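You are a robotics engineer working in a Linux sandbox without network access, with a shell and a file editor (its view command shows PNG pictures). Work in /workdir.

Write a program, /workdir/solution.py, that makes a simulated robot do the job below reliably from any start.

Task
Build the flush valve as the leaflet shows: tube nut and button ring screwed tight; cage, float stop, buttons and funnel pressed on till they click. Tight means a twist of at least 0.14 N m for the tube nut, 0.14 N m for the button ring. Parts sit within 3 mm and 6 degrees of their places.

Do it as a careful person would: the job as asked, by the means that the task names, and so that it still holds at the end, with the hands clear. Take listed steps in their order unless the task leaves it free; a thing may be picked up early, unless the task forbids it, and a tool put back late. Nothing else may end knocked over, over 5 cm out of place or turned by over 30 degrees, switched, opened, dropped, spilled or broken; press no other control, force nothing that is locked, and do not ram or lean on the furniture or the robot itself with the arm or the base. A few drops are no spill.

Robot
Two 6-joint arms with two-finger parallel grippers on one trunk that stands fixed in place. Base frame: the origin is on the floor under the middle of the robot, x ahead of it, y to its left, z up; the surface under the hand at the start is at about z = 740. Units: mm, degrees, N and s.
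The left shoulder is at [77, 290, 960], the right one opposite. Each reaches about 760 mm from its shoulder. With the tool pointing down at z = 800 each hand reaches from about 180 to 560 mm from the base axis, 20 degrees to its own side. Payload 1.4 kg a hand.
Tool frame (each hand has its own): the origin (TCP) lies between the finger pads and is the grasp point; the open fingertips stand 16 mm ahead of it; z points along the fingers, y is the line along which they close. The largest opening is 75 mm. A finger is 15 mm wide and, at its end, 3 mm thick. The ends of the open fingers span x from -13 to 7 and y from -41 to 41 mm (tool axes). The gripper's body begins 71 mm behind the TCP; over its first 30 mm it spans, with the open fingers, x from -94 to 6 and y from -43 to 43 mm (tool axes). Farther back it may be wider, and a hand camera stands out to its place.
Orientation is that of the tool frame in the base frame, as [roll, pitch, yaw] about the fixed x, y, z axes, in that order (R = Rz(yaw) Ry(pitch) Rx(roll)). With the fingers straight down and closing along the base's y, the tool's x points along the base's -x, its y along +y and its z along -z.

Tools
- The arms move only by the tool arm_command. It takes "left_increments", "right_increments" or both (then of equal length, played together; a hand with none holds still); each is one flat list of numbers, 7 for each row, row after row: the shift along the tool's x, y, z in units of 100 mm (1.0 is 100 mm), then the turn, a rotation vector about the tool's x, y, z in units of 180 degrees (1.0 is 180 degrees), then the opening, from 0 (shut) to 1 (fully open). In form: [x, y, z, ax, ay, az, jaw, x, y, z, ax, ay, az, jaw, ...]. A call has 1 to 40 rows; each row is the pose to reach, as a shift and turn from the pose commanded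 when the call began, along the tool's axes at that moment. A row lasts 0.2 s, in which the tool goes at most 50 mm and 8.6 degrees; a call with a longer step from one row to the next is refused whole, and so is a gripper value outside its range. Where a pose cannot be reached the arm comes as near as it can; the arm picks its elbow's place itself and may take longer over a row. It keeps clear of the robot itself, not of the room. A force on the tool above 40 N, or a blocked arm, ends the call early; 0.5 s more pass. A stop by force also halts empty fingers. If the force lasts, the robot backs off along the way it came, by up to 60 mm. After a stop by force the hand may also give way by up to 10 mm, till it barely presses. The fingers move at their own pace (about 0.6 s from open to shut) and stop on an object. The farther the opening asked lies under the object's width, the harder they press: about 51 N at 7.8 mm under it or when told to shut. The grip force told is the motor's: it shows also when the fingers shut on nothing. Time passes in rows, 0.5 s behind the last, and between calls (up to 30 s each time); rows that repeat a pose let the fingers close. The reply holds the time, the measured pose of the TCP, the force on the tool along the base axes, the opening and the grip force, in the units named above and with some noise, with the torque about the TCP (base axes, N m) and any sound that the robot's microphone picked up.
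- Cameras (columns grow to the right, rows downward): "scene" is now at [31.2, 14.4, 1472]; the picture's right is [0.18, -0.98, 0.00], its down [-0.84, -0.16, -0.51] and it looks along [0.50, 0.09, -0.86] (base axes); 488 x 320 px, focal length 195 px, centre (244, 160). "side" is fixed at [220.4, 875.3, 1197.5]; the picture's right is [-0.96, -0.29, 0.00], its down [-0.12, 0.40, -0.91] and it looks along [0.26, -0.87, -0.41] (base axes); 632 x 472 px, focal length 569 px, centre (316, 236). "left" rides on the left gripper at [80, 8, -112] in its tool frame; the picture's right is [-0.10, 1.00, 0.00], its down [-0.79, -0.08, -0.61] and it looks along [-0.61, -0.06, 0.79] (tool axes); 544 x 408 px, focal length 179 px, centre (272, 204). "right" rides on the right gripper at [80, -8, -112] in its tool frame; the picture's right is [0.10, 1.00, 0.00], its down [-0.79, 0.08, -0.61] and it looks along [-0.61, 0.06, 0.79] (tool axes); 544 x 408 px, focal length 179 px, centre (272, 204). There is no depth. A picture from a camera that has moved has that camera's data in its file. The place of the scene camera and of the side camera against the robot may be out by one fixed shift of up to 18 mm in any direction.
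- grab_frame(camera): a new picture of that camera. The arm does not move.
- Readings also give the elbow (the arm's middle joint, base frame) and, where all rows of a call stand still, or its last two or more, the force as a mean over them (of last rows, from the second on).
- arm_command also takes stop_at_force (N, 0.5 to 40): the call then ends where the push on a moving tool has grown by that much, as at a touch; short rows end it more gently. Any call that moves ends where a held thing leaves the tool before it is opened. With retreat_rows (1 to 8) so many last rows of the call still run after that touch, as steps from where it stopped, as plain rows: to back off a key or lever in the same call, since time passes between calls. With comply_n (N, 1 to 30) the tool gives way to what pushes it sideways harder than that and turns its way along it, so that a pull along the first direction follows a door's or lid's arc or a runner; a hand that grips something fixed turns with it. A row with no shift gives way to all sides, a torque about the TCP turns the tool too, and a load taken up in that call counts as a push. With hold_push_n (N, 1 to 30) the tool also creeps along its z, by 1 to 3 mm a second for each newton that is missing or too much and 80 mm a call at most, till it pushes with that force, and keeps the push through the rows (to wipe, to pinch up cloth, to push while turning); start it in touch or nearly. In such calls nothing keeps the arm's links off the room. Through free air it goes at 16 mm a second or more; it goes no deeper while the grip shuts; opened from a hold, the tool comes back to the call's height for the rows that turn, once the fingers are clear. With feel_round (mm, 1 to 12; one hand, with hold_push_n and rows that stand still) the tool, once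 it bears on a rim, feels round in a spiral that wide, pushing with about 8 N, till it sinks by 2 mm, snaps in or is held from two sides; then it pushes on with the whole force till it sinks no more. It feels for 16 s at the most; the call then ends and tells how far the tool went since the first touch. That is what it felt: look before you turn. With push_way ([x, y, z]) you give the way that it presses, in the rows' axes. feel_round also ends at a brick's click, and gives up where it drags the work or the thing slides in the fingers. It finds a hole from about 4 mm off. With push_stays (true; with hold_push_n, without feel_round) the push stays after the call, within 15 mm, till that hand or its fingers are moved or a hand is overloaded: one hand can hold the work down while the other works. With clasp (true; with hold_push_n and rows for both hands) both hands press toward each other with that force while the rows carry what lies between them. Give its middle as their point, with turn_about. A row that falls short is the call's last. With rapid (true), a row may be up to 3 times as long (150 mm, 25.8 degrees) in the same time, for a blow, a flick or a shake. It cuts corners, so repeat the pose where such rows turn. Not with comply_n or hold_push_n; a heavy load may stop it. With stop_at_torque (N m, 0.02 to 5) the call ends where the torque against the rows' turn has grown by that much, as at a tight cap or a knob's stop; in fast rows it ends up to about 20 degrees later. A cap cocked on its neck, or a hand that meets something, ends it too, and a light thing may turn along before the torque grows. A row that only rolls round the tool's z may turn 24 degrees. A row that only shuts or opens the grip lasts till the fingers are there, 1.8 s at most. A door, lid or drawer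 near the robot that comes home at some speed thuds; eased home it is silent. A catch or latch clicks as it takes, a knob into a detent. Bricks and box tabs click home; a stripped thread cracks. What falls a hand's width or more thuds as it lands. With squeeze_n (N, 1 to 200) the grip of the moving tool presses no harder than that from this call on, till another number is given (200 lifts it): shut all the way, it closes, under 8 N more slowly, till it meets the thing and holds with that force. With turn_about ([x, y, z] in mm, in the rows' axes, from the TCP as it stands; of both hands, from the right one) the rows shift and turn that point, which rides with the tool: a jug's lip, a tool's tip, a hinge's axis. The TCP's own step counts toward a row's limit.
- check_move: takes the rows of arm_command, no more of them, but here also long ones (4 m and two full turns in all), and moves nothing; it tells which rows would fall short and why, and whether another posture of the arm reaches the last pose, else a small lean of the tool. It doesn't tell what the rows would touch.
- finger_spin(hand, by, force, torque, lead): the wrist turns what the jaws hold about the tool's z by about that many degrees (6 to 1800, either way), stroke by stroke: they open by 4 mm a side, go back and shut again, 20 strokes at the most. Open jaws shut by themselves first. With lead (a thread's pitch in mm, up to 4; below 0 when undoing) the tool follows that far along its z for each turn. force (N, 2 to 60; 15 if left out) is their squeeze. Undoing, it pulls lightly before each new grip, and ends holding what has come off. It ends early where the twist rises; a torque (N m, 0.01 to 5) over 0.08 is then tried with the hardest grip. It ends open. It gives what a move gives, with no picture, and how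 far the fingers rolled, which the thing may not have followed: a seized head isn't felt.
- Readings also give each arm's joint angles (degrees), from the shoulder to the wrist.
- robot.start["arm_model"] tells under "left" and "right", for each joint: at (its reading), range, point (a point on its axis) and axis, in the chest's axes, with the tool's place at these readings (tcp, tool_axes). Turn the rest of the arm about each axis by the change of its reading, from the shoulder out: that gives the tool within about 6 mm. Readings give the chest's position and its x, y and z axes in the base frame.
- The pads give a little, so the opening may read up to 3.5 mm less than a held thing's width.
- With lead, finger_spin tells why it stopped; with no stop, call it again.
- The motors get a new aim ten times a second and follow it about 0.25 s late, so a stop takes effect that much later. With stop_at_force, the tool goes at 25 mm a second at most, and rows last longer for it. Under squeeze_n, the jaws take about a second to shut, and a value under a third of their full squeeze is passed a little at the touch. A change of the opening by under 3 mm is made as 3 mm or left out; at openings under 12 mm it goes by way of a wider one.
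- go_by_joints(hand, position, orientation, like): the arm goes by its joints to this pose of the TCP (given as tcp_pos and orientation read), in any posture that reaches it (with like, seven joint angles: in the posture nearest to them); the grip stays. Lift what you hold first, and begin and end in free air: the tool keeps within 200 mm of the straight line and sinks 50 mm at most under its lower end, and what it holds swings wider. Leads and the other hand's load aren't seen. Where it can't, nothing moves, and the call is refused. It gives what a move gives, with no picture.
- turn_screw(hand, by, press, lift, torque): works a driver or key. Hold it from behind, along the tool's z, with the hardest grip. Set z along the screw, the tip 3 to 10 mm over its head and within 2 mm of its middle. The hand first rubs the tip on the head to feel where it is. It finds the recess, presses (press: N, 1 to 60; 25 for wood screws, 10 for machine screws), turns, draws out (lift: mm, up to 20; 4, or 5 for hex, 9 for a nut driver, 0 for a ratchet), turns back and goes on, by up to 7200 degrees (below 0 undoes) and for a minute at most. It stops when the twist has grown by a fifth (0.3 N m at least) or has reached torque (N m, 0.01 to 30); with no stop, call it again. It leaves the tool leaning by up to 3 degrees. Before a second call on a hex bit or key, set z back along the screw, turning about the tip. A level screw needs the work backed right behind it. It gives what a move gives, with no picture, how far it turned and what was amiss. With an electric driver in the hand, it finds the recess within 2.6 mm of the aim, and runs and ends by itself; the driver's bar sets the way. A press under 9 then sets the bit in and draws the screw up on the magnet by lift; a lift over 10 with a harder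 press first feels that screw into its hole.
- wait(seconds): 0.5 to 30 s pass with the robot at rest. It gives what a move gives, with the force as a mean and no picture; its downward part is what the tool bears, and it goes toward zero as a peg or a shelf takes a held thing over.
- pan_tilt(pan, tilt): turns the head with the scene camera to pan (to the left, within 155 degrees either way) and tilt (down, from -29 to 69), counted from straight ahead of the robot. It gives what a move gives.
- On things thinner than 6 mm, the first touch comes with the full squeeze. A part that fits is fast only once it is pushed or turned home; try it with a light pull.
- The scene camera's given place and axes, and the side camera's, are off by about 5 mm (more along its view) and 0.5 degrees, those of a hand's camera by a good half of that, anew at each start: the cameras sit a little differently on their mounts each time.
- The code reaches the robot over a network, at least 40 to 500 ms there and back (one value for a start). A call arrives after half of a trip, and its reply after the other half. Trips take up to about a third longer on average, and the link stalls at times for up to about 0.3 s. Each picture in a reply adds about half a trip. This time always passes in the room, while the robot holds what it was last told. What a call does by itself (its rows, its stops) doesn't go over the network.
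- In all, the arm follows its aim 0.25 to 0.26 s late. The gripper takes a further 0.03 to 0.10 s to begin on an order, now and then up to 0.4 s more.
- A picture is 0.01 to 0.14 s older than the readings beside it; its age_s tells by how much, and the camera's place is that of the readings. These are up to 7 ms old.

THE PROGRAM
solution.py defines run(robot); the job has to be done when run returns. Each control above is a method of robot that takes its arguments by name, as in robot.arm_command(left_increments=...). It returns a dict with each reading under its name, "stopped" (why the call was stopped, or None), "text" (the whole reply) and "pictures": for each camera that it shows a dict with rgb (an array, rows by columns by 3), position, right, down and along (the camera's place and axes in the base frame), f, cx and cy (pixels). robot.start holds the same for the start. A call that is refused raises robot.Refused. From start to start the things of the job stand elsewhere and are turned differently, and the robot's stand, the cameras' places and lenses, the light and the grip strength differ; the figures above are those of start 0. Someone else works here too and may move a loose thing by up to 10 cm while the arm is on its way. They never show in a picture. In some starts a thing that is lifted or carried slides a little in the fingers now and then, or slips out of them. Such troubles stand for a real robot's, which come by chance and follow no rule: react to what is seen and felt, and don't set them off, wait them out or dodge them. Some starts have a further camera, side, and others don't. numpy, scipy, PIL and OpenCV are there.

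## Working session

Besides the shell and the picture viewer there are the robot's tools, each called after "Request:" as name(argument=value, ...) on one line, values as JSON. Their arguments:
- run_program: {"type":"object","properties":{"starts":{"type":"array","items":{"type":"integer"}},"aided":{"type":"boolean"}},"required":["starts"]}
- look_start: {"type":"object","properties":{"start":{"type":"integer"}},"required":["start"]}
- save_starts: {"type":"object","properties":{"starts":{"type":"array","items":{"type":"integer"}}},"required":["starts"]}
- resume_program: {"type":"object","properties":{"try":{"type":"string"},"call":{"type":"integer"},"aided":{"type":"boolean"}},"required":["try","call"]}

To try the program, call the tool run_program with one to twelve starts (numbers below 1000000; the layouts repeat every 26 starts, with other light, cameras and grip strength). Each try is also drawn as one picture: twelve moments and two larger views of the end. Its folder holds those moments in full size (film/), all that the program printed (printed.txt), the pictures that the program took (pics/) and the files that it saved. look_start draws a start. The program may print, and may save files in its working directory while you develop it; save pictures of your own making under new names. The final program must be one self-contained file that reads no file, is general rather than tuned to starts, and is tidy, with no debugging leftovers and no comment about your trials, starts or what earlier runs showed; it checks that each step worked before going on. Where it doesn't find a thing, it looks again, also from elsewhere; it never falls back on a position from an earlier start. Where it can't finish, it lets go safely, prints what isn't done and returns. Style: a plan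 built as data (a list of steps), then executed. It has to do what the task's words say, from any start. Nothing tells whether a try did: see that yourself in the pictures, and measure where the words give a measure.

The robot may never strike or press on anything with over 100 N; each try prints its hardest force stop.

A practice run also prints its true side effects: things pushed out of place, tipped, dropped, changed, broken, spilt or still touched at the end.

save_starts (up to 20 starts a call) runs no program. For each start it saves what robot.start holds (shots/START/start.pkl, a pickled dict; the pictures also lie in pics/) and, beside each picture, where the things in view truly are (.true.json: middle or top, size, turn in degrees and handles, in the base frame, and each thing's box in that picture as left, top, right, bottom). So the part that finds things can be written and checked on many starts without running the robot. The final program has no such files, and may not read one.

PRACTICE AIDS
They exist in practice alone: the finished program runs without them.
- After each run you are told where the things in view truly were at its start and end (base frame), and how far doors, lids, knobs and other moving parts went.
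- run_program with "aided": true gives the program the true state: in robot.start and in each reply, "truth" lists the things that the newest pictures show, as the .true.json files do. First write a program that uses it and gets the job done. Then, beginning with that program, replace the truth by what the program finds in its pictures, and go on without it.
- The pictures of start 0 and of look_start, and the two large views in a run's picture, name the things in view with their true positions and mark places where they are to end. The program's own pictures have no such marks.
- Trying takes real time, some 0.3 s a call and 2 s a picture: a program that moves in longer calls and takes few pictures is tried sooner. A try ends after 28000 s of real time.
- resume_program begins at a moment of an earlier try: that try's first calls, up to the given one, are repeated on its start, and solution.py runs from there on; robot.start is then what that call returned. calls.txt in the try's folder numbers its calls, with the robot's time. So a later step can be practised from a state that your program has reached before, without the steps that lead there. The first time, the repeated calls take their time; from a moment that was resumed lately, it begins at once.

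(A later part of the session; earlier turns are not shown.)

```bash
cd /workdir && cat src/f_arms.py && cat src/c_parts.py
```

```text
# ---------------------------------------------------------------- moving the arms

COMPLIANCE = np.array([0.8, 0.82, 0.82, 2.9, 6.3, 6.3])      # degrees per N m
FRICTION = np.array([0.13, 0.4, 0.27, 0.3, 0.17, 0.19])      # degrees by which a joint trails its command
FULL_OPENING = 75.0


class Trouble(Exception):
    """A step went wrong in a way that another attempt may mend."""


class NoWay(Trouble):
    """No free path leads to where a hand should go."""


def ease(path, mm, degrees):
    """Where along a dense list of poses the rows fall (as fractional indices), starting and ending at half pace."""
    step = inv(path[:-1]) @ path[1:]
    angle = deg(np.arccos(((np.trace(step, axis1=1, axis2=2) - 2) / 2).clip(-1, 1)))
    length = np.r_[0, np.maximum(norm(step[:, :3, 3], axis=1) / mm, angle / degrees).cumsum()]
    pace = np.r_[0.5, np.ones(max(int(np.ceil(length[-1] - 1)), 0)), 0.5] if length[-1] > 0.5 else np.ones(1)
    return np.interp(pace.cumsum() / pace.sum() * length[-1], length, np.arange(len(path)))


class Arms:
    """Sends rows, keeps track of the commanded poses and hands the readings to the belief."""

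    def __init__(self, robot, belief):
        self.robot, self.belief, self.reply = robot, belief, robot.start
        self.aim = {hand: self.read_pose(hand) for hand in SIDE}
        self.jaw = {hand: min(self.opening(hand), FULL_OPENING) for hand in SIDE}
        self.sense = {hand: np.zeros(6) for hand in SIDE}      # the way that each joint has last turned
        self.bias = {hand: np.zeros(6) for hand in SIDE}       # command less reading, apart from friction and load
        self.trust = dict.fromkeys(SIDE, 1.0)                  # how much the last move's outcome tells of the bias
        self.loaded = dict.fromkeys(SIDE, False)
        self.astray = set()                                    # hands whose commanded pose is only roughly known
        self.heard = ''
        self.take(robot.start)

    def read_pose(self, hand):
        R = Rotation.from_euler('xyz', self.reply[hand + '_orientation'], degrees=True)
        return pose(R.as_matrix(), self.reply[hand + '_tcp_pos'])

    def joints(self, hand):
        return self.belief.joints[hand]

    def opening(self, hand):
        return self.reply[hand + '_opening']

    def squeeze(self, hand):
        return self.reply[hand + '_gripper_force']

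    def load(self, hand):
        """Force and torque on the tool."""
        force = self.reply.get(hand + '_mean force') or self.reply[hand + '_contact_force']
        return np.r_[force, self.reply[hand + '_ft_torque']]

    def take(self, reply):
        self.reply = reply
        self.heard += ''.join(line for line in reply['text'].splitlines() if line.startswith('heard'))
        for hand in SIDE:
            self.belief.read(hand, joints_for(hand, self.read_pose(hand)))

    def send(self, hand, joints, hold=1, **options):
        """Commands a list of joint angles, row by row; tells whether the arm was let run to the end."""
        poses = [self.aim[hand]]
        for T in links(hand, np.clip(joints, JOINT_MIN - 3, JOINT_MAX + 0.5))[-1]:
            x = log(inv(poses[-1]) @ T)
            count = int(max(norm(x[:3]) / 48, deg(norm(x[3:])) / 8.3)) + 1
            poses += list(between(poses[-1], T, np.arange(1, count + 1) / count))
        return self.play(hand, poses[1:] + poses[-1:] * hold, **options)

    def play(self, hand, poses, may_stop=False, **options):
        for first in range(0, len(poses), 40):
            rows = [np.r_[log(inv(self.aim[hand]) @ T) / np.repeat([100, np.pi], 3), self.jaw[hand] / FULL_OPENING]
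                    for T in poses[first:first + 40]]
            self.take(self.robot.arm_command(**{hand + '_increments': np.ravel(rows).tolist()}, **options))
            self.aim[hand] = poses[first + len(rows) - 1]
            if self.reply['stopped']:
                self.start_afresh(hand)
                if not may_stop:
                    raise Trouble(self.reply['stopped'])
                return False
            if 'as far as the arm can' in self.reply['text']:
                self.astray.add(hand)
                return False
        return True

    def start_afresh(self, hand):
        """Takes the pose that is read for the one that is commanded."""
        self.aim[hand], self.loaded[hand], self.trust[hand] = self.read_pose(hand), False, 1.0
        self.bias[hand], self.sense[hand] = np.zeros((2, 6))
        self.astray.discard(hand)

    def commanded(self, hand):
        return joints_for(hand, self.aim[hand])

    def lead(self, hand, q):
        """The commands that take the joints through the readings q against their friction."""
        if hand in self.astray and not self.loaded[hand]:
            self.start_afresh(hand)
        sense, now, rows = np.zeros(6), self.joints(hand), []
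        if not self.loaded[hand]:
            shown = (self.commanded(hand) - now - FRICTION * self.sense[hand]).clip(-5, 5)
            self.bias[hand] += self.trust[hand] * (shown - self.bias[hand])
        self.trust[hand] = 0.4 + 0.6 * np.tanh(abs(q[-1] - now).max() / 6)
        for goal in q:
            sense, now = sense + (np.sign(goal - now) - sense) * (1 - np.exp(-abs(goal - now) / (0.6 * FRICTION))), goal
            rows.append(goal + self.bias[hand] + FRICTION * sense)
        self.sense[hand] = sense
        return np.array(rows)

    def sweep(self, hand, stations):
        """Moves by the joints through free air."""
        if hand in self.astray:
            self.start_afresh(hand)
        self.sense[hand] = np.tanh(stations[-1] - ([self.joints(hand)] + stations)[-2])
        stations = [self.commanded(hand), *stations[:-1], stations[-1] + FRICTION * self.sense[hand]]
        rows = [a + (b - a) * at / 40 for a, b in zip(stations, stations[1:])
                for at in ease(links(hand, np.linspace(a, b, 41))[-1], 42, 7.5)]
        self.loaded[hand], self.trust[hand] = False, 1.0
        if not self.send(hand, rows):
            raise NoWay('the %s hand falls short on its way' % hand)

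    def pushing(self, hand, q, point, force):
        """The commands with which a point of the tool pushes down with a force, where at q it would just touch."""
        points, axes, T = joint_screws(hand, q)
        return q - force * COMPLIANCE * np.cross(axes, carry(T, point)[..., None, :] - points)[..., 2] / 1000

    def follow(self, hand, path, mm=12.0, degrees=7.0, hold=1, touch=False, **options):
        """Takes the true tool along a dense list of poses.

        touch tells that the move may end against something, so that the next one begins by taking the load off.
        """
        at, q = ease(path, mm, degrees), self.belief.reach(hand, path)
        rows = self.lead(hand, np.stack([np.interp(at, np.arange(len(path)), column) for column in q.T], 1))
        self.loaded[hand] = touch
        return self.send(hand, rows, hold, **options)

    def line(self, hand, T, **options):
        """Takes the true tool straight to T."""
        return self.follow(hand, between(self.belief[hand], T, np.linspace(0, 1, 9)), **options)

    def bear(self, hand, q, point, forces, hold=2, **options):
        """Pushes down with these forces in turn."""
        self.loaded[hand] = True
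        return self.send(hand, self.pushing(hand, q, point, np.reshape(forces, (-1, 1))), hold, **options)

    def grip(self, hand, opening, squeeze=200):
        self.jaw[hand] = float(np.clip(opening, 0, FULL_OPENING))
        if not self.play(hand, [self.aim[hand]], may_stop=True, squeeze_n=squeeze):
            self.play(hand, [self.aim[hand]], may_stop=True)

    def steady_load(self, hand, count):
        """The mean of so many readings of force and torque."""
        loads = [self.load(hand)]
        for _ in range(count - 1):
            self.take(self.robot.wait(seconds=0.5))
            loads.append(self.load(hand))
        return np.mean(loads, axis=0)


# ---------------------------------------------------------------- the parts

SOCKET_X, ROD_X, BLUE_X, GREEN_X = 64.0, -50.0, -9.8, 12.1


def peg(radius, low, high, bevel, x=0.0):
    return Lathe([(0, low), (radius, low), (radius, high - bevel), (radius - bevel, high), (0, high)], x)


def knob(radius, height, bore):
    return Lathe([(0, 10), (bore, 10), (bore, 0.8), (bore + 0.8, 0), (radius, 0), (radius, height - 1.5),
                  (radius - 1.5, height), (0, height)])


STEMS = {'blue stem': peg(3.45, 21.8, 30.8, 0.7, BLUE_X), 'green stem': peg(2.45, 21.8, 30.8, 0.7, GREEN_X)}
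SHAPES = {
    'foot': Solid(sleeve(36, 0, 0, 16), Lathe([(29.4, 16), (33, 16), (33, 24), (30.6, 24), (29.4, 22.8)]),
                  peg(5, 16, 72, 1.1), peg(8, 15.5, 50, 0.3, ROD_X), peg(4, 50, 100, 1, ROD_X),
                  Lathe([(13.2, 15.8), (16.5, 15.8), (16.5, 34), (14.1, 34), (13.2, 33)], SOCKET_X),
                  box((-65.7, -32), (-14.6, 14.6), (0.3, 15.3)), box((30, 82.9), (-18.7, 18.7), (0.3, 15.6))),
    'tube': Solid(sleeve(13, 9.2, 0, 134)),
    'nut': Solid(Lathe([(16.8, 0), (20.9, 0), (20.9, 15), (13.3, 15), (13.3, 10), (16.8, 10)])),
    'seal': Solid(Lathe([(5.3, 0), (23.9, 0), (23.9, 3.8), (9.5, 3.8), (9.5, 13.8), (5.3, 13.8)]), give=0.04),
    'piston': Solid(Lathe([(5.4, 0), (22, 0), (22, 3.9), (11, 3.9), (11, 66.5), (9.5, 68), (0, 68), (0, 60),
                           (5.4, 60)])),
    'ring float': Solid(sleeve(21.9, 11.6, 0, 30)),
    'cage': Solid(sleeve(28.9, 26.5, 0, 9.7), sleeve(28.9, 26.5, 29.7, 99.8)),
    'side float': Solid(sleeve(14.8, 4.4, 0, 28)),
    'float stop': Solid(knob(7.9, 17.1, 4.2)),
    'cover': Solid(Lathe([(0, 0), (24.3, 0), (25.2, 1), (25.2, 7.8), (28.9, 7.8), (28.9, 13.7), (21.9, 13.7),
                          (21.9, 21.8), (0, 21.8)]),
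                   sleeve(18, 14.4, 7.9, 13.7, SOCKET_X), box((27, 48), (-7, 7), (8, 13.6)), *STEMS.values()),
    'button ring': Solid(sleeve(27.9, 22.6, 0, 15)),
    'large button': Solid(knob(10.4, 19, 3.7)),
    'small button': Solid(knob(7.4, 19, 2.7)),
    'funnel': Solid(Lathe([(13.3, 0), (16.4, 0), (16.4, 14.8), (20.9, 26), (17.7, 26), (13.3, 14.8)])),
}
COLOUR = {'foot': 'grey', 'tube': 'white', 'nut': 'black', 'seal': 'red', 'piston': 'blue', 'ring float': 'yellow',
          'cage': 'white', 'side float': 'green', 'float stop': 'orange', 'cover': 'grey', 'button ring': 'chrome',
          'large button': 'chrome', 'small button': 'chrome', 'funnel': 'blue'}
MARKS = {name: (Solid(stem), name.split()[0]) for name, stem in STEMS.items()}     # these stand out by their colour
KEYED = ('foot', 'cover')         # all other parts are round
KNOBS = ('float stop', 'large button', 'small button')
REVERSIBLE = ('tube', 'ring float', 'side float', 'button ring', *KNOBS)      # in outline, both ends look the same

# Where a part is gripped: height on its axis, width there, how far along the fingers the pads meet it,
# and False if that grip serves only to move it over the table.
GRIPS = {'foot': [(50, 10, 4)], 'tube': [(108, 26, 7)], 'nut': [(9.5, 41.8, 9)], 'seal': [(10, 19, 11.5)],
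         'piston': [(50, 22, 7)], 'ring float': [(19, 43.8, 7)], 'cage': [(82, 57.8, 4), (45, 57.8, 10, False)],
         'side float': [(17, 29.6, 7)], 'float stop': [(10, 15.8, 10), (9, 15.8, 13)],
         'cover': [(18.5, 43.8, 12.5), (10.5, 57.8, 9, False)], 'button ring': [(9.5, 55.8, 10)],
         'large button': [(13, 20.8, 11.5)], 'small button': [(12.5, 14.8, 13)], 'funnel': [(25, 41.8, 7)]}
UPSIDE_DOWN_GRIPS = {'nut': (5.5, 41.8, 9), 'seal': (1.9, 47.8, 9), 'piston': (2, 44, 7), 'float stop': (7, 15.8, 10),
                     'large button': (7, 20.8, 10), 'small button': (7, 14.8, 10), 'funnel': (7, 32.8, 9)}
LEANS, HEADINGS = np.arange(-180, 180, 5.0), np.arange(-180, 180, 15.0)
PAD_X = 1.5


@dataclass(frozen=True)
class Grasp:
    lean: float
    height: float
    width: float
    depth: float
    mounts: bool = True
    x: float = 0.0

    def tool(self, heading):
        """The tool's pose in the part's frame; leaning fingers sit higher, so that their corners reach no lower."""
        tips = np.array([(x - PAD_X, z - self.depth) for x, z, _ in FINGER[0][:3]])
        upward = (abs(self.lean) < 55) - 1.0 * (abs(self.lean) > 125)
        dip = (upward * tips @ [np.sin(rad(self.lean)), np.cos(rad(self.lean))]).max() - tips[0, 1]
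        raised = self.height + upward * max(dip, 0)
        return shift(self.x, 0, raised) @ down(heading, self.lean) @ shift(-PAD_X, 0, -self.depth)

    @property
    def pads(self):
        """Where in the tool's frame the pads meet the part."""
        return shift(PAD_X, 0, self.depth)

    def opening(self, spare):
        return min(round(self.width + 2 * spare), 75)


@lru_cache(maxsize=None)
def grasps(name):
    """The grasps of a part, and for each of them and each heading whether the open hand is clear of the part."""
    every, clear = [], []
    for grip in GRIPS[name]:
        here = [Grasp(lean, *grip) for lean in LEANS]
        poses = np.array([g.tool(HEADINGS if name in KEYED else HEADINGS[:1]) for g in here])
        tips, *rest = (clearance(solid, poses.reshape(-1, 4, 4), [(SHAPES[name], np.eye(4))]).reshape(len(here), -1)
                       for solid in gripper('left', here[0].opening(4)))
        every += here
        clear += list(np.broadcast_to((tips > 0.3) & (np.min(rest, axis=0) > 3), (len(here), len(HEADINGS))))
    return every, np.array(clear)


def on_table(solid, R):
    """The pose in which a solid, turned so, touches the table with its middle over the origin."""
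    return shift(*-carry(R, solid.middle)[:2], TABLE - carry(R, solid.extremes)[:, 2].min()) @ R


@lru_cache(maxsize=None)
def rests(name):
    """The poses in which a part can rest on the table; upright comes first."""
    solid, found = SHAPES[name], [np.eye(4)]
    if name not in KEYED:
        r, z = np.vstack([piece.profile for piece in solid.pieces]).T
        hull = ConvexHull(np.c_[np.r_[r, -r], np.r_[z, z]])
        for (a, b), (nr, nz, _) in zip(hull.points[hull.simplices], hull.equations):
            if nr > -0.01 and nz > -0.99 and norm(b - a) > 11:
                found.append(turn('y', 180 - deg(np.arctan2(nr, nz))))
    return [on_table(solid, R) for R in found]


def lying(T):
    return 20 < tilt(T) < 160
```

```bash
cd /workdir && cat pm.py; cat src/g_scene.py
```

```text
"""pm.py RUN t0 t1 hand [cols] [width]: montage of the last picture of each stop -> v/a.png"""
import sys,glob,json,os
from PIL import Image,ImageDraw
run,t0,t1,hand=sys.argv[1],float(sys.argv[2]),float(sys.argv[3]),sys.argv[4]
cols=int(sys.argv[5]) if len(sys.argv)>5 else 5; w=int(sys.argv[6]) if len(sys.argv)>6 else 300
C={int(l.split()[0]):(float(l.split()[1]),l.split()[3]) for l in open('runs/%s/calls.txt'%run)}
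A=sorted((int(os.path.basename(f).split('_')[0]),f) for f in glob.glob('runs/%s/pics/*.png'%run) if not os.path.basename(f).startswith('000'))
F={g:f for g,(_,f) in zip([n for n in C if C[n][1]=='grab_frame'],A) if f.endswith(hand+'.png')}
N=[n for n in sorted(F) if n in C and t0<=C[n][0]<=t1 and n+1 not in F]
h=w*3//4; W=Image.new('RGB',(w*cols,h*((len(N)+cols-1)//cols)))
for i,n in enumerate(N):
    m=Image.open(F[n]).rotate(180).resize((w,h)); j=json.load(open(F[n][:-3]+'json')); d=ImageDraw.Draw(m); d.rectangle((0,h-12,w,h),fill='black')
    d.text((2,h-12),'#%d %.0fs %s'%(n,C[n][0],[round(x) for x in j['position']]),fill='yellow'); W.paste(m,(w*(i%cols),h*(i//cols)))
W.save('v/a.png'); print(len(N))


# ---------------------------------------------------------------- the scene

def best_first(merit):
    order = np.argsort(-merit, axis=None)
    return order[np.isfinite(merit.flat[order])]


class Scene:
    """What stands where, and the moves and views that this leaves free."""

    def __init__(self, robot):
        self.robot = robot
        self.belief = Belief([*SHAPES, *MARKS, 'left camera', 'right camera', 'head'])
        self.arms = Arms(robot, self.belief)
        self.fixtures, self.table, self.leaflet, self.site = [], None, None, None
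        self.held = {}          # hand: the part that it grips, and the grasp
        self.random = np.random.default_rng(0)
        self.mounts = {hand: inv(self.arms.read_pose(hand)) @ Picture(robot.start['pictures'][hand]).stated
                       for hand in SIDE}
        for hand, mount in self.mounts.items():
            self.belief.put(hand + ' camera', hand, mount, spread([2, 2, 5], 0.3), mount)
        for name in MARKS:
            self.belief.put(name, 'cover', np.eye(4), np.zeros(6))

    def parts(self):
        return [name for name in SHAPES if name in self.belief]

    def root(self, name):
        """The hand that carries a part, or None."""
        while name not in (None, *SIDE):
            name = self.belief.parent[name]
        return name

    def arm_solids(self, hand, q, opening=None):
        """The solids of an arm and their poses at the readings q; with an opening given, of the empty hand."""
        belief = self.belief
        frames = [belief.base(hand) @ T for T in links(hand, q + belief.bend(hand, q))]
        held = [(SHAPES[name], frames[-1] @ inv(belief[hand]) @ belief[name])
                for name in self.parts() if self.root(name) == hand and opening is None]
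        solids = gripper(hand, opening or round(self.arms.opening(hand)))
        return [(solid, frames[-1]) for solid in solids] + held + [(solid, frames[k]) for k, solid in ARM_LINKS]

    def other_arm(self, hand):
        return self.arm_solids(OTHER[hand], self.arms.joints(OTHER[hand]))

    def standing(self, but=()):
        return self.fixtures + [(SHAPES[name], self.belief[name]) for name in self.parts()
                                if name not in but and not self.root(name)]

    def room(self, hand, q, obstacles, opening=None, arm=None):
        """The gap that the arm keeps at each of the readings q; arm is the other arm's solids.

        With an opening given the hand is at work, and its fingertips may come closer than the rest.
        """
        solids, least = self.arm_solids(hand, q, opening), np.full(len(q), FAR)
        for k, (solid, poses) in enumerate(solids):
            near = obstacles + [(TRUNK, np.eye(4))] * (k < len(solids) - 2)
            gaps = np.minimum(clearance(solid, poses, near), headroom(solid, poses))
            least = np.minimum(least, 3 * gaps + 1.5 if opening and k == 0 else gaps)
            if arm:
                least = np.minimum(least, clearance(solid, poses, arm, ARM_MARGIN))
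        return least

    def ease_of(self, hand, poses, obstacles, opening, rise=40, strict=True, push=0, arm=None):
        """How well the hand works at each pose, up to rise mm above it, and pushing down; -inf where it can't."""
        merit, flat = np.full(poses.shape[:-2], -np.inf), poses.reshape(-1, 4, 4)
        k = np.flatnonzero((flat[:, 2, 2] < 0.1) & (abs(flat[:, 2, 1]) < 0.55))
        q, raised = self.belief.reach(hand, flat[k]), self.belief.reach(hand, lifted(flat[k], rise))
        pressed = self.arms.pushing(hand, q, [0, 0, 12], push)
        margin = np.min([joint_margin(q), joint_margin(raised), joint_margin(pressed) + 4], axis=0)
        keep = (margin > (7 if strict else 1)) & (abs(q - raised).max(1) < 60)
        keep &= np.all([headroom(solid, flat[k]) > 0.5 for solid in gripper(hand, opening)], axis=0)
        k, margin = k[keep], margin[keep]
        gap = self.room(hand, q[keep], obstacles, opening, self.other_arm(hand) if self.busy(OTHER[hand]) else arm)
        for solid, T in self.arm_solids(hand, pressed[keep], opening)[:-2] if push else ():
            gap = np.minimum(gap, clearance(solid, T, [(TRUNK, np.eye(4))], ARM_MARGIN))
        slant = ((180 - tilt(flat[k])) / 40) ** 2 + 4 * abs(flat[k, 2, 1])
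        cost = 12 / gap.clip(0.5, 15) + 12 / margin.clip(1, 30) + slant
        merit.flat[k] = np.where(gap > (3 if strict else 0.5), -cost, -np.inf)
        return merit

    def grasp_merits(self, hand, name, T, spare, **needs):
        """Rates every grasp and heading for the part at T."""
        (every, clear), obstacles = grasps(name), self.standing([name])
        merit = np.full(clear.shape, -np.inf)
        for width in {g.width for g in every}:
            rows = [k for k, g in enumerate(every) if g.width == width and clear[k].any()]
            poses = T @ np.array([every[k].tool(HEADINGS) for k in rows])
            usable = clear[rows]
            rated = np.full(usable.shape, -np.inf)
            rated[usable] = self.ease_of(hand, poses[usable], obstacles, every[rows[0]].opening(spare), **needs)
            merit[rows] = rated
        return merit

    def route(self, hand, goal):
        """Joint stations that lead to the goal in free air, or None; it climbs from both ends till they join."""
        belief, obstacles, arm = self.belief, self.standing(), self.other_arm(hand)
        ends = np.array([self.arms.joints(hand), goal])
        gaps, places = self.room(hand, ends, obstacles, arm=arm), belief.tool(hand, ends)[:, :3, 3]
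        ceiling, known = max(places[:, 2].max() + 150, TABLE + 480), {}

        def free(a, b, margin):
            key = a.tobytes() + b.tobytes(), margin
            if key not in known:
                q = np.linspace(a, b, int(abs(b - a).max() / 2.5) + 3)
                track = belief.tool(hand, q)[:, :3, 3]
                wanted = np.minimum(margin, (gaps - 1.5 + margin / 150 * norm(track[:, None] - places, axis=2)).min(1))
                known[key] = track[:, 2].max() < ceiling and (self.room(hand, q, obstacles, arm=arm) >= wanted).all()
            return known[key]

        def climb(q, margin, jitter):
            chain = [q]
            for rise in (30, 50, 60, 70):
                T = belief.tool(hand, chain[-1])
                steps = np.r_[[belief.reach(hand, shift(z=rise) @ T)],
                              chain[-1] + self.random.normal(0, jitter, (40, 6))]
                steps = steps.clip(JOINT_MIN + 3, JOINT_MAX - 3)
                gain = (belief.tool(hand, steps)[:, 2, 3] - T[2, 3]).clip(None, rise)
                merit = gain + 2 * self.room(hand, steps, obstacles, arm=arm) - norm(steps - chain[-1], axis=1) / 4
                chain += list(islice((q for q in steps[best_first(merit)[:6]] if free(chain[-1], q, margin)), 1))
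            return chain

        if gaps[1] < 0:
            return None
        if free(*ends, 18):
            return [goal]
        for margin, jitter in ((18, 4), (18, 8), (18, 14), (14, 20), (12, 8), (12, 14), (10, 25), (10, 25)):
            out, back = (climb(q, margin, jitter) for q in ends)
            for i, j in sorted(np.ndindex(len(out), len(back)), key=sum):
                if free(out[i], back[j], margin):
                    way = out[:i + 1] + back[j::-1]
                    for k in range(len(way) - 2, 0, -1):
                        if free(way[k - 1], way[k + 1], margin):
                            del way[k]
                    return way[1:]
        return None

    def above(self, hand, T):
        """The lowest pose straight over T at which the hand has room to swing, open and shut, or else the roomiest."""
        poses = shift(z=np.arange(0, 200, 15)) @ T
        q = self.belief.reach(hand, poses)
        gaps = self.room(hand, q, self.standing(), arm=self.other_arm(hand))
        passable = np.logical_and.accumulate((joint_margin(q) > 2) & (gaps > min(gaps[0] - 1.5, gaps[0] / 2)))
        if not self.busy(hand):
            gaps = np.minimum(gaps, clearance(MITTEN, poses, self.standing()) + 8)
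        return poses[np.where(passable, gaps.clip(None, 14), -np.inf).argmax()]

    def travel(self, hand, T, opening=None, alone=False):
        """Takes the hand to T through free air; unless it goes alone, the other hand gets out of its way if need be."""
        arms, belief = self.arms, self.belief
        first = self.above(hand, belief[hand])
        if first[2, 3] > belief[hand][2, 3] + 1:
            arms.line(hand, first, mm=25, hold=0)
        if opening:
            if clearance(MITTEN, belief[hand][None], self.standing())[0] < 0:
                self.park(hand)
            arms.grip(hand, opening)
        last = self.above(hand, T)
        way = self.route(hand, belief.reach(hand, last))
        if way is None and not (alone or self.busy(OTHER[hand]) or self.parked(OTHER[hand])):
            self.travel(OTHER[hand], PARK[OTHER[hand]], alone=True)
            way = self.route(hand, belief.reach(hand, last))
        if way is None:
            raise NoWay('no free way for the %s hand' % hand)
        arms.sweep(hand, way)
        if last[2, 3] > T[2, 3] + 1:
            arms.line(hand, T, mm=20)

    def busy(self, hand):
        return hand in self.held

    def parked(self, hand):
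        return norm((self.belief[hand] - PARK[hand])[:3, 3]) < 50

    def park(self, hand):
        if not self.parked(hand) and not self.busy(hand):
            self.travel(hand, PARK[hand])

    def make_way(self, hand, poses, opening=None):
        """Parks the other hand if it is near where this one is going to work."""
        solids = self.arm_solids(hand, self.belief.reach(hand, np.array(poses)), opening)
        if min(clearance(solid, T, self.other_arm(hand), ARM_MARGIN).min() for solid, T in solids) < 18:
            self.park(OTHER[hand])

    def views(self, hand, point, merit, distances=(130, 170, 220), but=(), arm=None):
        """The poses from which the hand's camera sees the point, best first; merit rates the ways to the camera."""
        mount = self.belief.local[hand + ' camera']
        rays = np.array([(turn('y', -a) @ turn('x', b))[:3, 2]
                         for a, b in ((14, -28), (14, 28), (33, -38), (33, 38), (0, -40), (0, 40))])
        spots = mount[:3, 3] + np.multiply.outer(distances, rays).reshape(-1, 3)
        heading, lean = np.mgrid[-180:180:15, -25:81:13].reshape(2, -1)
        poses = (shift(*point) @ down(heading, lean)[:, None] @ shift(*-spots.T)).reshape(-1, 4, 4)
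        poses = np.r_[poses, [self.belief[hand]]]
        q = self.belief.reach(hand, poses)
        eyes, seen = carry(poses, mount[:3, 3]), carry(inv(poses @ mount), point)
        score = merit(unit(eyes - point)) - np.log(seen[:, 2].clip(1)) - norm(q - self.arms.joints(hand), axis=1) / 400
        score[-1] += 0.3 if (abs(seen[-1, :2]) / [0.9, 0.6] < seen[-1, 2]).all() else -np.inf
        keep = (joint_margin(q) > 6) & np.isfinite(score) & (abs(q[:, 0]) < 100)
        arm = self.other_arm(hand) if arm is None else arm
        for solid, T in self.standing(but) + arm[1:2]:
            if solid.distance(carry(inv(T), point)) > 0:
                keep[keep] = ~solid.hides(carry(inv(T), eyes[keep]), carry(inv(T), point))
        keep[-1] &= not any(solid.hides(mount[None, :3, 3], carry(inv(poses[-1]), point))[0]
                            for solid, _ in self.arm_solids(hand, q[-1])[:2])
        order = best_first(np.where(keep, score, -np.inf))
        for first in range(0, len(order), 60):
            batch = order[first:first + 60]
            yield from poses[batch[self.room(hand, q[batch], self.standing(), arm=arm) > 15]][::4]

    def go_and_see(self, hand, point, merit, **options):
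        """Takes the hand to the best view of the point that it can get to; tells whether there was one."""
        for T in islice(self.views(hand, point, merit, **options), 3):
            try:
                if norm(log(inv(T) @ self.belief[hand])) > 1e-3:
                    self.travel(hand, T)
                return True
            except NoWay:
                continue
        return False

    def frame(self, camera):
        return Picture(self.robot.grab_frame(camera=camera)['pictures'][camera])

    def shoot(self, hand):
        """A picture taken with the arm at rest; the camera's stated place tells where the arm has crept to."""
        for _ in range(4):
            picture, before = self.frame(hand), self.belief[hand]
            self.belief.read(hand, joints_for(hand, picture.stated @ inv(self.mounts[hand])))
            if norm((self.belief[hand] - before)[:3, 3]) < 0.7:
                break
        return picture

    def look(self, hand, *doubts):
        """Takes a picture and fits the belief to it; returns how well it bears out each part in view."""
        return self.study(self.shoot(hand), hand, *doubts)

    def study(self, picture, hand, *doubts):
        """For doubts, each a part and a spread, it also tries whether these parts have moved by so much."""
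        solids = {name: (SHAPES[name], COLOUR[name]) for name in self.parts()}
        solids.update(MARKS if 'cover' in solids else {})
        own, other = gripper(hand, round(self.arms.opening(hand)))[:2], self.other_arm(hand)
        other = other[:3] + other[-len(ARM_LINKS):]

        @lru_cache(maxsize=1)
        def placed(belief):
            return ({name: (SHAPES[name], belief[name]) for name in self.parts()},
                    [(solid, belief[hand]) for solid in own])

        def screens(belief, name):
            parts, fingers = placed(belief)
            return [v for n, v in parts.items() if n != ('cover' if name in MARKS else name)] + fingers + other

        prior = self.belief
        belief, rating = align(prior, picture, hand + ' camera', solids, screens)
        if len(rating) > 1 and mean_share(rating.values()) < 0.55:
            loose = prior.copy()
            loose.unsettle(hand)
            other_belief, second = align(loose, picture, hand + ' camera', solids, screens)
            if mean_share(second.values()) > max(mean_share(rating.values()) + 0.12, 0.55):
                prior, belief, rating = loose, other_belief, second
        doubts = [doubt for doubt in doubts if doubt[0] in rating and rating[doubt[0]][1] < 0.7]
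        if doubts:
            loose = prior.copy()
            for doubt in doubts:
                loose.loosen(*doubt)
            loose, second = align(loose, picture, hand + ' camera', solids, screens)
            if any(second[name][1] > max(rating[name][1] + 0.12, FAIR) for name, *_ in doubts if name in second):
                belief, rating = loose, second
        self.belief.become(belief)
        return rating

    def calibrate(self, hand, picture):
        """Fits the camera's place on the hand to the outline of the empty fingers."""
        fingers = {hand: (Fingers(self.arms.opening(hand)), 'dark')}
        belief, rating = align(self.belief, picture, hand + ' camera', fingers, lambda *_: [])
        if rating[hand][1] > 0.7:
            self.belief.become(belief)
        return rating[hand][1] > 0.7


PARK = {hand: shift(200, 450 * side, 1000) @ down(20 * side, 0) for hand, side in SIDE.items()}
```

```bash
cd /workdir && awk '$2>715 && $2<765' runs/034_start109/calls.txt; ls runs/034_start109/pics | wc -l; ls runs/034_start109/pics | head -5; ls runs/034_start109/film
```

```text
605 715.8 s arm_command
606 717.4 s arm_command
607 719.0 s arm_command
608 720.2 s arm_command
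609 721.1 s arm_command
610 722.5 s arm_command
611 722.6 s grab_frame
612 722.7 s grab_frame
613 722.8 s grab_frame
614 726.8 s arm_command
615 727.8 s arm_command
616 732.3 s arm_command
617 732.4 s grab_frame
618 732.5 s grab_frame
619 734.2 s arm_command
620 735.8 s arm_command
621 735.8 s grab_frame
622 735.9 s grab_frame
623 737.4 s arm_command
624 737.4 s grab_frame
625 737.5 s grab_frame
626 739.2 s arm_command
627 739.2 s grab_frame
628 739.3 s grab_frame
629 740.9 s arm_command
630 741.0 s grab_frame
631 741.1 s grab_frame
632 743.0 s arm_command
633 744.4 s arm_command
634 744.5 s grab_frame
635 744.6 s grab_frame
636 749.4 s arm_command
637 750.4 s arm_command
638 751.5 s arm_command
639 752.7 s arm_command
640 754.1 s arm_command
641 755.3 s arm_command
642 758.6 s arm_command
643 758.6 s grab_frame
644 758.7 s grab_frame
645 760.7 s arm_command
646 760.8 s grab_frame
647 760.9 s grab_frame
648 762.8 s arm_command
649 762.9 s grab_frame
650 763.0 s grab_frame
1230
000_left.json
000_left.png
000_right.json
000_right.png
000_scene.json
00_0s.png
01_30s.png
02_122s.png
03_177s.png
04_255s.png
05_399s.png
06_550s.png
07_843s.png
08_987s.png
09_1156s.png
10_1422s.png
11_1630s.png
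```

```bash
cd /workdir && python3 pm.py 034_start109 728 800 left 4 400
```

```text
18
```

View /workdir/v/a.png

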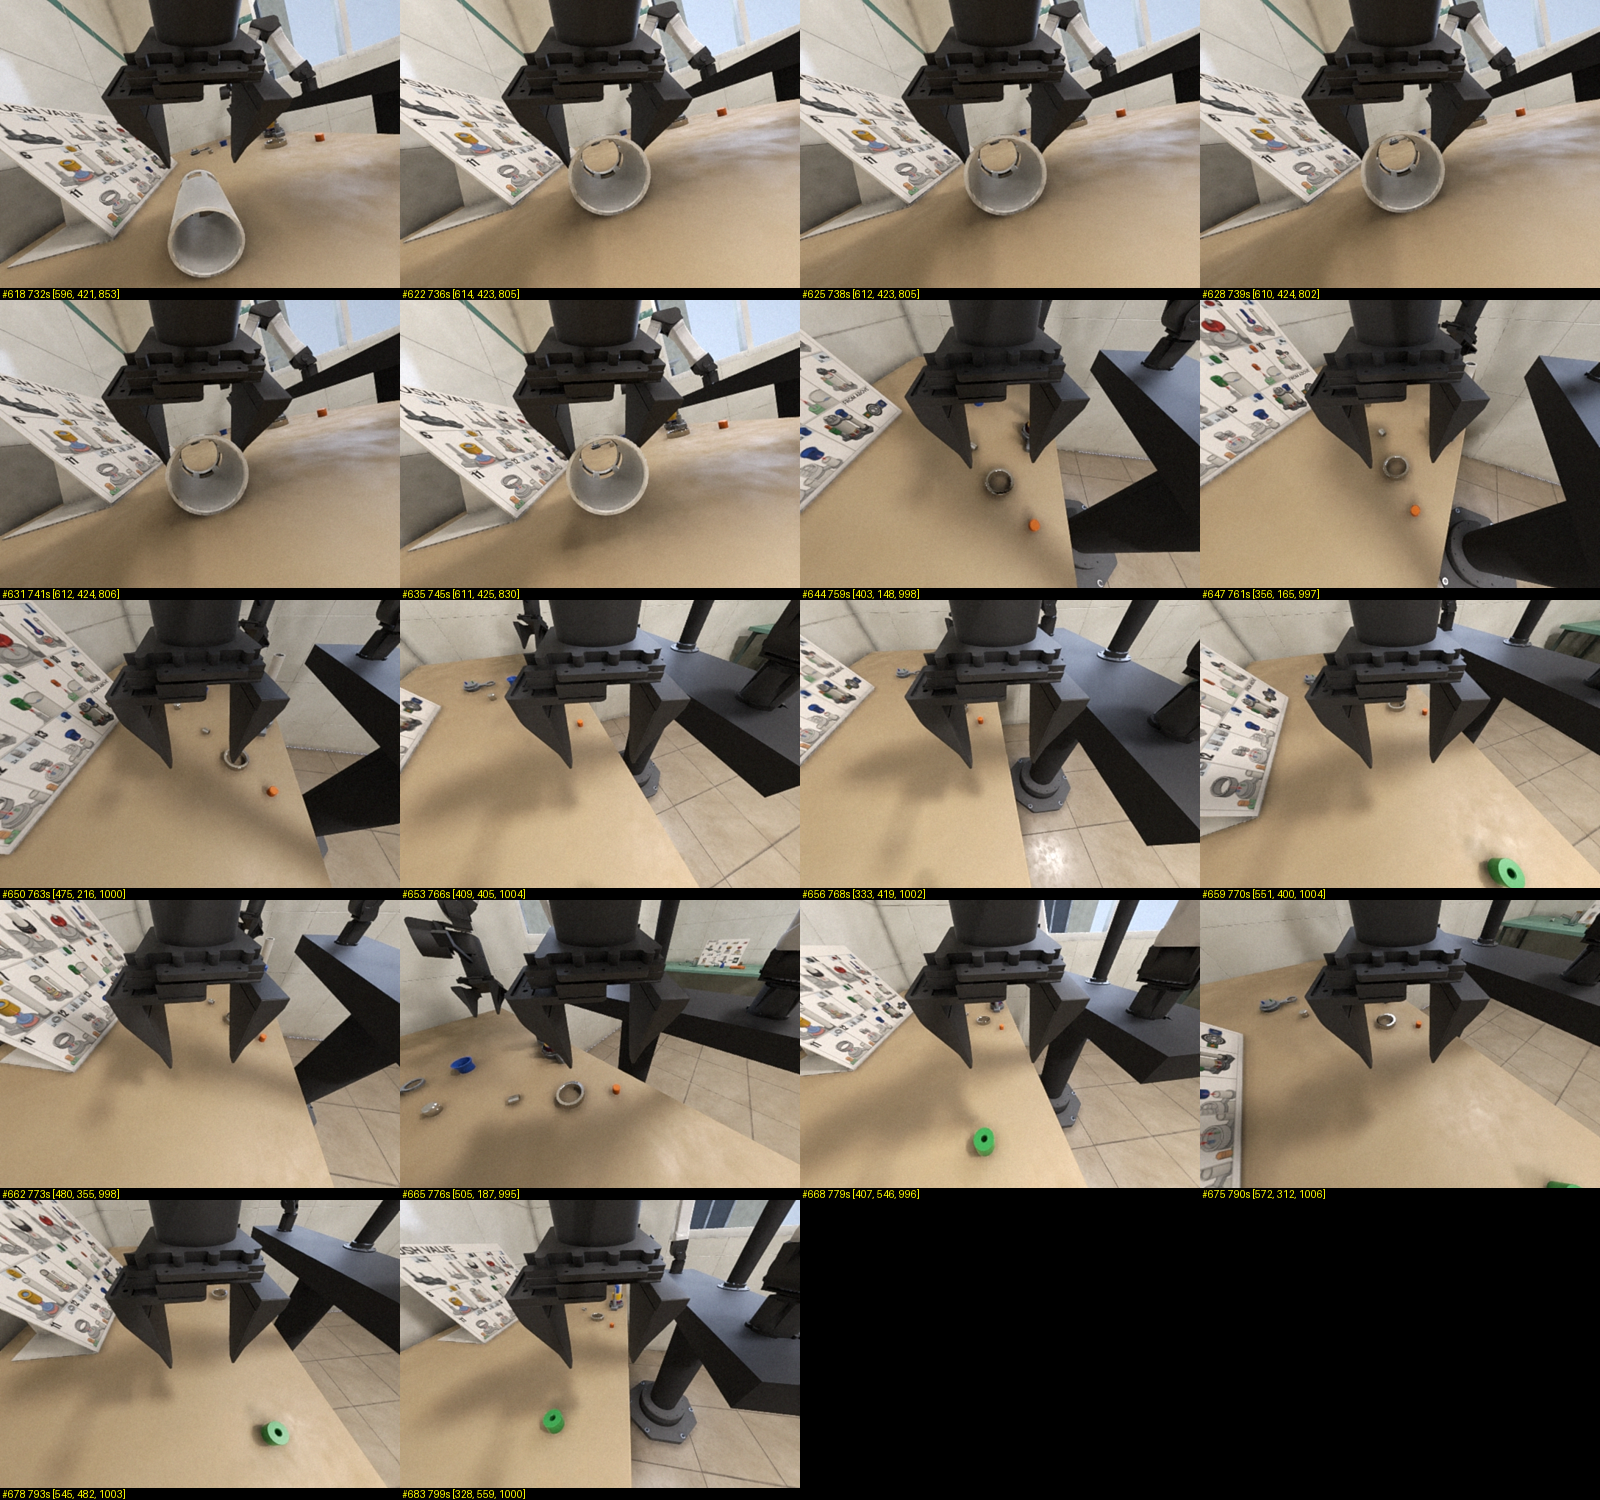

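```bash
cd /workdir && cat src/e_belief.py
```

```text
# ---------------------------------------------------------------- what is known, and how surely

def spread(mm, degrees):
    return np.r_[np.broadcast_to(mm, 3), rad(np.broadcast_to(degrees, 3))]


# An arm's errors: joint offsets, their drift with posture, the joints' give under weight, the shoulder's pose.
OFFSET, DRIFT, GIVE, BASE = (slice(6 * k, 6 * k + 6) for k in range(4))
ARM_SPREAD = np.r_[1.2, 1.2, 1.2, 4, 4, 4, 0.15, 0.2, 0.2, 0.3, 0.3, 0.3, 0, 0.3, 0.3, 0.6, 0.6, 0.6, spread(10, 0.6)]
ARM_USUAL = np.r_[np.zeros(12), 0, 0.05, 0.05, 0.4, 0.5, 0, spread(0, [0, -0.7, 0])]
HAND_MASS_CENTRE = np.array([-44, 0, -110.0])
FAIR = 0.35       # the share of its edges that a picture must bear out for a solid to count as seen


def weight_levers(points, axes, tool):
    return np.cross(axes, carry(tool, HAND_MASS_CENTRE)[..., None, :] - points)[..., 2] / -100


def nudged(T, step):
    """A pose shifted along its parent's axes and turned about them where it stands."""
    return pose(Rotation.from_rotvec(step[3:]).as_matrix() @ T[:3, :3], T[:3, 3] + step[:3])


def own_axes(T):
    """Turns such a step into the pose's own axes."""
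    return np.kron(np.eye(2), T[:3, :3].T)


class Belief:
    """An iterated Kalman filter over both arms' errors and a tree of poses: cameras, parts and their parents."""

    def __init__(self, names):
        self.slot, size = {}, 0
        for name in (*SIDE, *names):
            width = len(ARM_SPREAD) if name in SIDE else 6
            self.slot[name], size = slice(size, size + width), size + width
        self.cov = np.zeros((size, size))
        self.errors, self.joints, self.local, self.parent = {}, {}, {}, {}
        for hand in SIDE:
            self.errors[hand] = ARM_USUAL
            self.cov[self.slot[hand], self.slot[hand]] = np.diag(ARM_SPREAD ** 2)

    def __contains__(self, name):
        return name in self.local

    def read(self, hand, q):
        """Takes new joint readings; the drift fades and is renewed as the joints move."""
        moved = abs(q - self.joints.get(hand, q))
        self.joints[hand] = q
        keep = np.exp(-(moved.sum() / 300 + 0.15 * np.tanh(moved.max() / 2) ** 2))
        rows = np.arange(len(self.cov))[self.slot[hand]][DRIFT]
        self.errors[hand] = np.array(self.errors[hand])
        self.errors[hand][DRIFT] *= keep
        self.cov[rows] *= keep
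        self.cov[:, rows] *= keep
        self.cov[rows, rows] += (1 - keep ** 2) * ARM_SPREAD[DRIFT] ** 2

    def base(self, hand):
        return shift(*shoulder(hand)) @ exp(self.errors[hand][BASE]) @ shift(*-shoulder(hand))

    def bend(self, hand, q):
        e = self.errors[hand]
        return e[OFFSET] + e[DRIFT] + e[GIVE] * weight_levers(*joint_screws(hand, q))

    def tool(self, hand, q):
        """Where the tool truly is at these readings."""
        return self.base(hand) @ links(hand, q + self.bend(hand, q))[-1]

    def reach(self, hand, T):
        """The readings at which the tool truly is at T."""
        q = joints_for(hand, inv(self.base(hand)) @ T)
        return q - self.bend(hand, q - self.errors[hand][OFFSET])

    def frame(self, name):
        """A pose in the base frame, and how its small moves in its own axes hang on the state."""
        if name in SIDE:
            q = self.joints[name]
            points, axes, T = joint_screws(name, q + self.bend(name, q))
            turns = adjoint(inv(T)) @ rad(np.c_[np.cross(points, axes), axes].T)
            J = np.zeros((6, len(self.cov)))
            J[:, self.slot[name]] = np.c_[turns, turns, turns * weight_levers(points, axes, T),
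                                          adjoint(inv(T) @ shift(*shoulder(name))) @ own_axes(self.base(name))]
            return self.base(name) @ T, J
        if name is None:
            return np.eye(4), np.zeros((6, len(self.cov)))
        T, J = self.frame(self.parent[name])
        J = adjoint(inv(self.local[name])) @ J
        J[:, self.slot[name]] += own_axes(self.local[name])
        return T @ self.local[name], J

    def __getitem__(self, name):
        if name in SIDE:
            return self.tool(name, self.joints[name])
        return np.eye(4) if name is None else self[self.parent[name]] @ self.local[name]

    def relative(self, seen_from, name):
        """The pose of name in the frame of an earlier frame() result, with its Jacobian."""
        (C, JC), (T, J) = seen_from, self.frame(name)
        return inv(C) @ T, J - adjoint(inv(T) @ C) @ JC

    def put(self, name, parent, local, sigma, axes=None):
        """Starts afresh with a pose in the parent's frame."""
        self.parent[name], self.local[name] = parent, local
        self.cov[self.slot[name]] = self.cov[:, self.slot[name]] = 0
        self.loosen(name, sigma, axes)

    def loosen(self, name, sigma, axes=None):
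        """Allows for an unseen move, given along the axes of a frame that is told in the parent's (default: these)."""
        A = np.eye(6) if axes is None else adjoint(shift(*-self.local[name][:3, 3]) @ axes)
        self.cov[self.slot[name], self.slot[name]] += A * sigma ** 2 @ A.T

    def unsettle(self, hand):
        """Allows for an arm's being further off than usual, as when a joint has fallen through its play."""
        rows = np.arange(len(self.cov))[self.slot[hand]][DRIFT]
        self.cov[rows, rows] += (4 * ARM_SPREAD[DRIFT]) ** 2

    def attach(self, name, parent):
        """Hangs a pose on another parent without changing what is known."""
        local, J = self.relative(self.frame(parent), name)
        J = own_axes(local).T @ J
        self.cov[self.slot[name]] = J @ self.cov
        self.cov[:, self.slot[name]] = self.cov @ J.T
        self.parent[name], self.local[name] = parent, local

    def pin(self, name, misfit, sigma):
        """Takes in that misfit(pose in the parent's frame) is zero within sigma."""
        local, sigma = self.local[name], np.asarray(sigma, float)
        H = np.zeros((len(sigma), len(self.cov)))
        H[:, self.slot[name]] = np.transpose([misfit(nudged(local, 1e-4 * e)) - misfit(local)
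                                              for e in np.eye(6)]) / 1e-4
        self.become(self.updated(H / sigma[:, None], -misfit(local) / sigma)[0])

    def become(self, other):
        vars(self).update(vars(other))

    def forget(self, name):
        del self.local[name], self.parent[name]
        self.cov[self.slot[name]] = self.cov[:, self.slot[name]] = 0

    def copy(self):
        twin = copy(self)
        for key in ('cov', 'errors', 'joints', 'local', 'parent'):
            setattr(twin, key, getattr(self, key).copy())
        return twin

    def updated(self, H, z):
        """The belief after measurements z = H dx + unit noise, and the step dx to it."""
        PH = self.cov @ H.T
        K = np.linalg.solve(H @ PH + np.eye(len(z)), PH.T).T
        dx, new = K @ z, self.copy()
        new.cov = self.cov - K @ PH.T
        new.cov = (new.cov + new.cov.T) / 2
        new.errors = {hand: e + dx[self.slot[hand]] for hand, e in self.errors.items()}
        new.local = {name: nudged(T, dx[self.slot[name]]) for name, T in self.local.items()}
        return new, dx


def edge_evidence(picture, M, give, edges, targets, weight, scale):
    """Boils the matched edges of one solid down to six rows of unit noise; edges may all seem a little out or aside."""
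    miss = ((targets - picture.project(carry(M, edges.points))) * edges.normals).sum(1)
    J = picture.gain(M, edges.points, edges.normals)
    J = np.c_[J, 0.25 * edges.outline, 0.12 * edges.normals, give * J[:, [0, 0, 1, 1]] * edges.points[:, [0, 1, 0, 1]]]
    weight = weight / (1 + (miss / scale) ** 2)
    weight = weight / (1 + weight.sum() / 80) / 0.35 ** 2
    A, b = J.T * weight @ J, J.T * weight @ miss
    nuisance = A[:6, 6:] @ np.linalg.inv(A[6:, 6:] + np.eye(7))
    power, axes = np.linalg.eigh(A[:6, :6] - nuisance @ A[6:, :6])
    root = np.sqrt(power.clip(1e-6))
    return root[:, None] * axes.T, axes.T @ (b[:6] - nuisance @ b[6:]) / root


def peaks(scores, count):
    """The highest local maxima of a map of shifts, as pairs of score and shift."""
    y, x = np.nonzero(scores >= cv2.dilate(scores, np.ones((5, 5), np.uint8)))
    return [(scores[y[k], x[k]], np.array([x[k], y[k]]) - len(scores) // 2) for k in np.argsort(-scores[y, x])[:count]]


def consistent_shifts(candidates, cov):
    """The likeliest choice among candidates (index, gain, shift), given the joint covariance of all shifts."""
    best, best_total = {}, 0
    for seed in sorted(candidates, key=lambda c: -c[1])[:6]:
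        mean, C, chosen, total, left = np.zeros(len(cov)), cov, {}, 0, [seed]
        while left:
            rated = []
            for k, gain, offset in left:
                at = slice(2 * k, 2 * k + 2)
                miss = offset - mean[at]
                surprise = miss @ np.linalg.solve(C[at, at], miss)
                rated.append((gain - surprise / 2 if surprise < 20 else -1, k, at, miss, offset))
            gain, k, at, miss, offset = max(rated, key=lambda r: r[0])
            if gain <= 0:
                break
            K = C[:, at] @ np.linalg.inv(C[at, at])
            mean, C, chosen[k], total = mean + K @ miss, C - K @ C[at], offset, total + gain
            left = [c for c in candidates if c[0] not in chosen]
        if total > best_total:
            best, best_total = chosen, total
    return best


def align(prior, picture, camera, solids, screens):
    """Fits the belief to the edges of the solids (name: solid and colour); screens(belief, name) may hide them.

    Returns the new belief and, for each solid in view, its edges and how well the picture bears them out.
    """
    def edges_of(belief, names):
        C = belief[camera]
        found = {name: picture.edges(C, solids[name][0], belief[name], screens(belief, name)) for name in names}
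        return {name: edges for name, edges in found.items() if edges and edges.size > 5}

    in_view, eye = edges_of(prior, solids), prior.frame(camera)
    names, rows, slack, candidates = list(in_view), [], [], []
    for k, (name, edges) in enumerate(in_view.items()):
        M, J = prior.relative(eye, name)
        rows.append(picture.gain(M, np.tile(edges.points.mean(0), (2, 1)), np.eye(2)) @ J)
        slack += [1.2 + 0.015 * edges.size] * 2
        reach = int(min(3.5 * np.sqrt(np.diag(rows[k] @ prior.cov @ rows[k].T).max()) + 4, 60))
        candidates += [(k, 25 * (score - 0.2), offset)
                       for score, offset in peaks(picture.scores(edges, solids[name][1], reach), 4) if score > 0.2]
    chosen = {}
    if candidates:
        H, slack = np.vstack(rows), np.array(slack)
        chosen = consistent_shifts(candidates, H @ prior.cov @ H.T + np.diag(slack ** 2))
    rating = {name: (edges, 0.0) for name, edges in in_view.items()}
    while chosen:
        pick = np.ravel([(2 * k, 2 * k + 1) for k in chosen])
        belief, dx = prior.updated(H[pick] / slack[pick, None], np.ravel(list(chosen.values())) / slack[pick])
        doubt = belief.cov
        for shrink in (1.0, 0.5, 0.0):
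            matched, eye = {}, belief.frame(camera)
            for name, edges in edges_of(belief, [names[k] for k in chosen]).items():
                M, J = belief.relative(eye, name)
                G = picture.gain(M, edges.points, edges.normals)
                sigma = np.hypot(0.8, shrink * np.sqrt((G @ (J @ doubt @ J.T) * G).sum(1)))
                offset, strength = picture.match(edges, sigma)
                weight = edges.weight / edges.length.clip(2) * strength / (strength + 15)
                weight *= 0.4 if solids[name][1] == 'chrome' else 1
                matched[name] = edges, edges.pixels + offset[:, None] * edges.normals, weight, 0.6 * sigma
            for _ in range(2 * bool(matched)):
                eye, blocks = belief.frame(camera), []
                for name, evidence in matched.items():
                    M, J = belief.relative(eye, name)
                    A, z = edge_evidence(picture, M, solids[name][0].give, *evidence)
                    blocks.append(np.c_[A @ J, z + A @ J @ dx])
                blocks = np.vstack(blocks)
                belief, dx = prior.updated(blocks[:, :-1], blocks[:, -1])
        for name, edges in edges_of(belief, matched).items():
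            rating[name] = edges, picture.agreement(edges, solids[name][1])
        good = {k: offset for k, offset in chosen.items() if rating[names[k]][1] > FAIR}
        if len(good) == len(chosen):
            return belief, rating
        chosen = good
    return prior, rating


def mean_share(ratings):
    """How well a picture bears out several solids together."""
    return np.average([share for _, share in ratings],
                      weights=[edges.weight.sum() for edges, _ in ratings]) if ratings else 0
```

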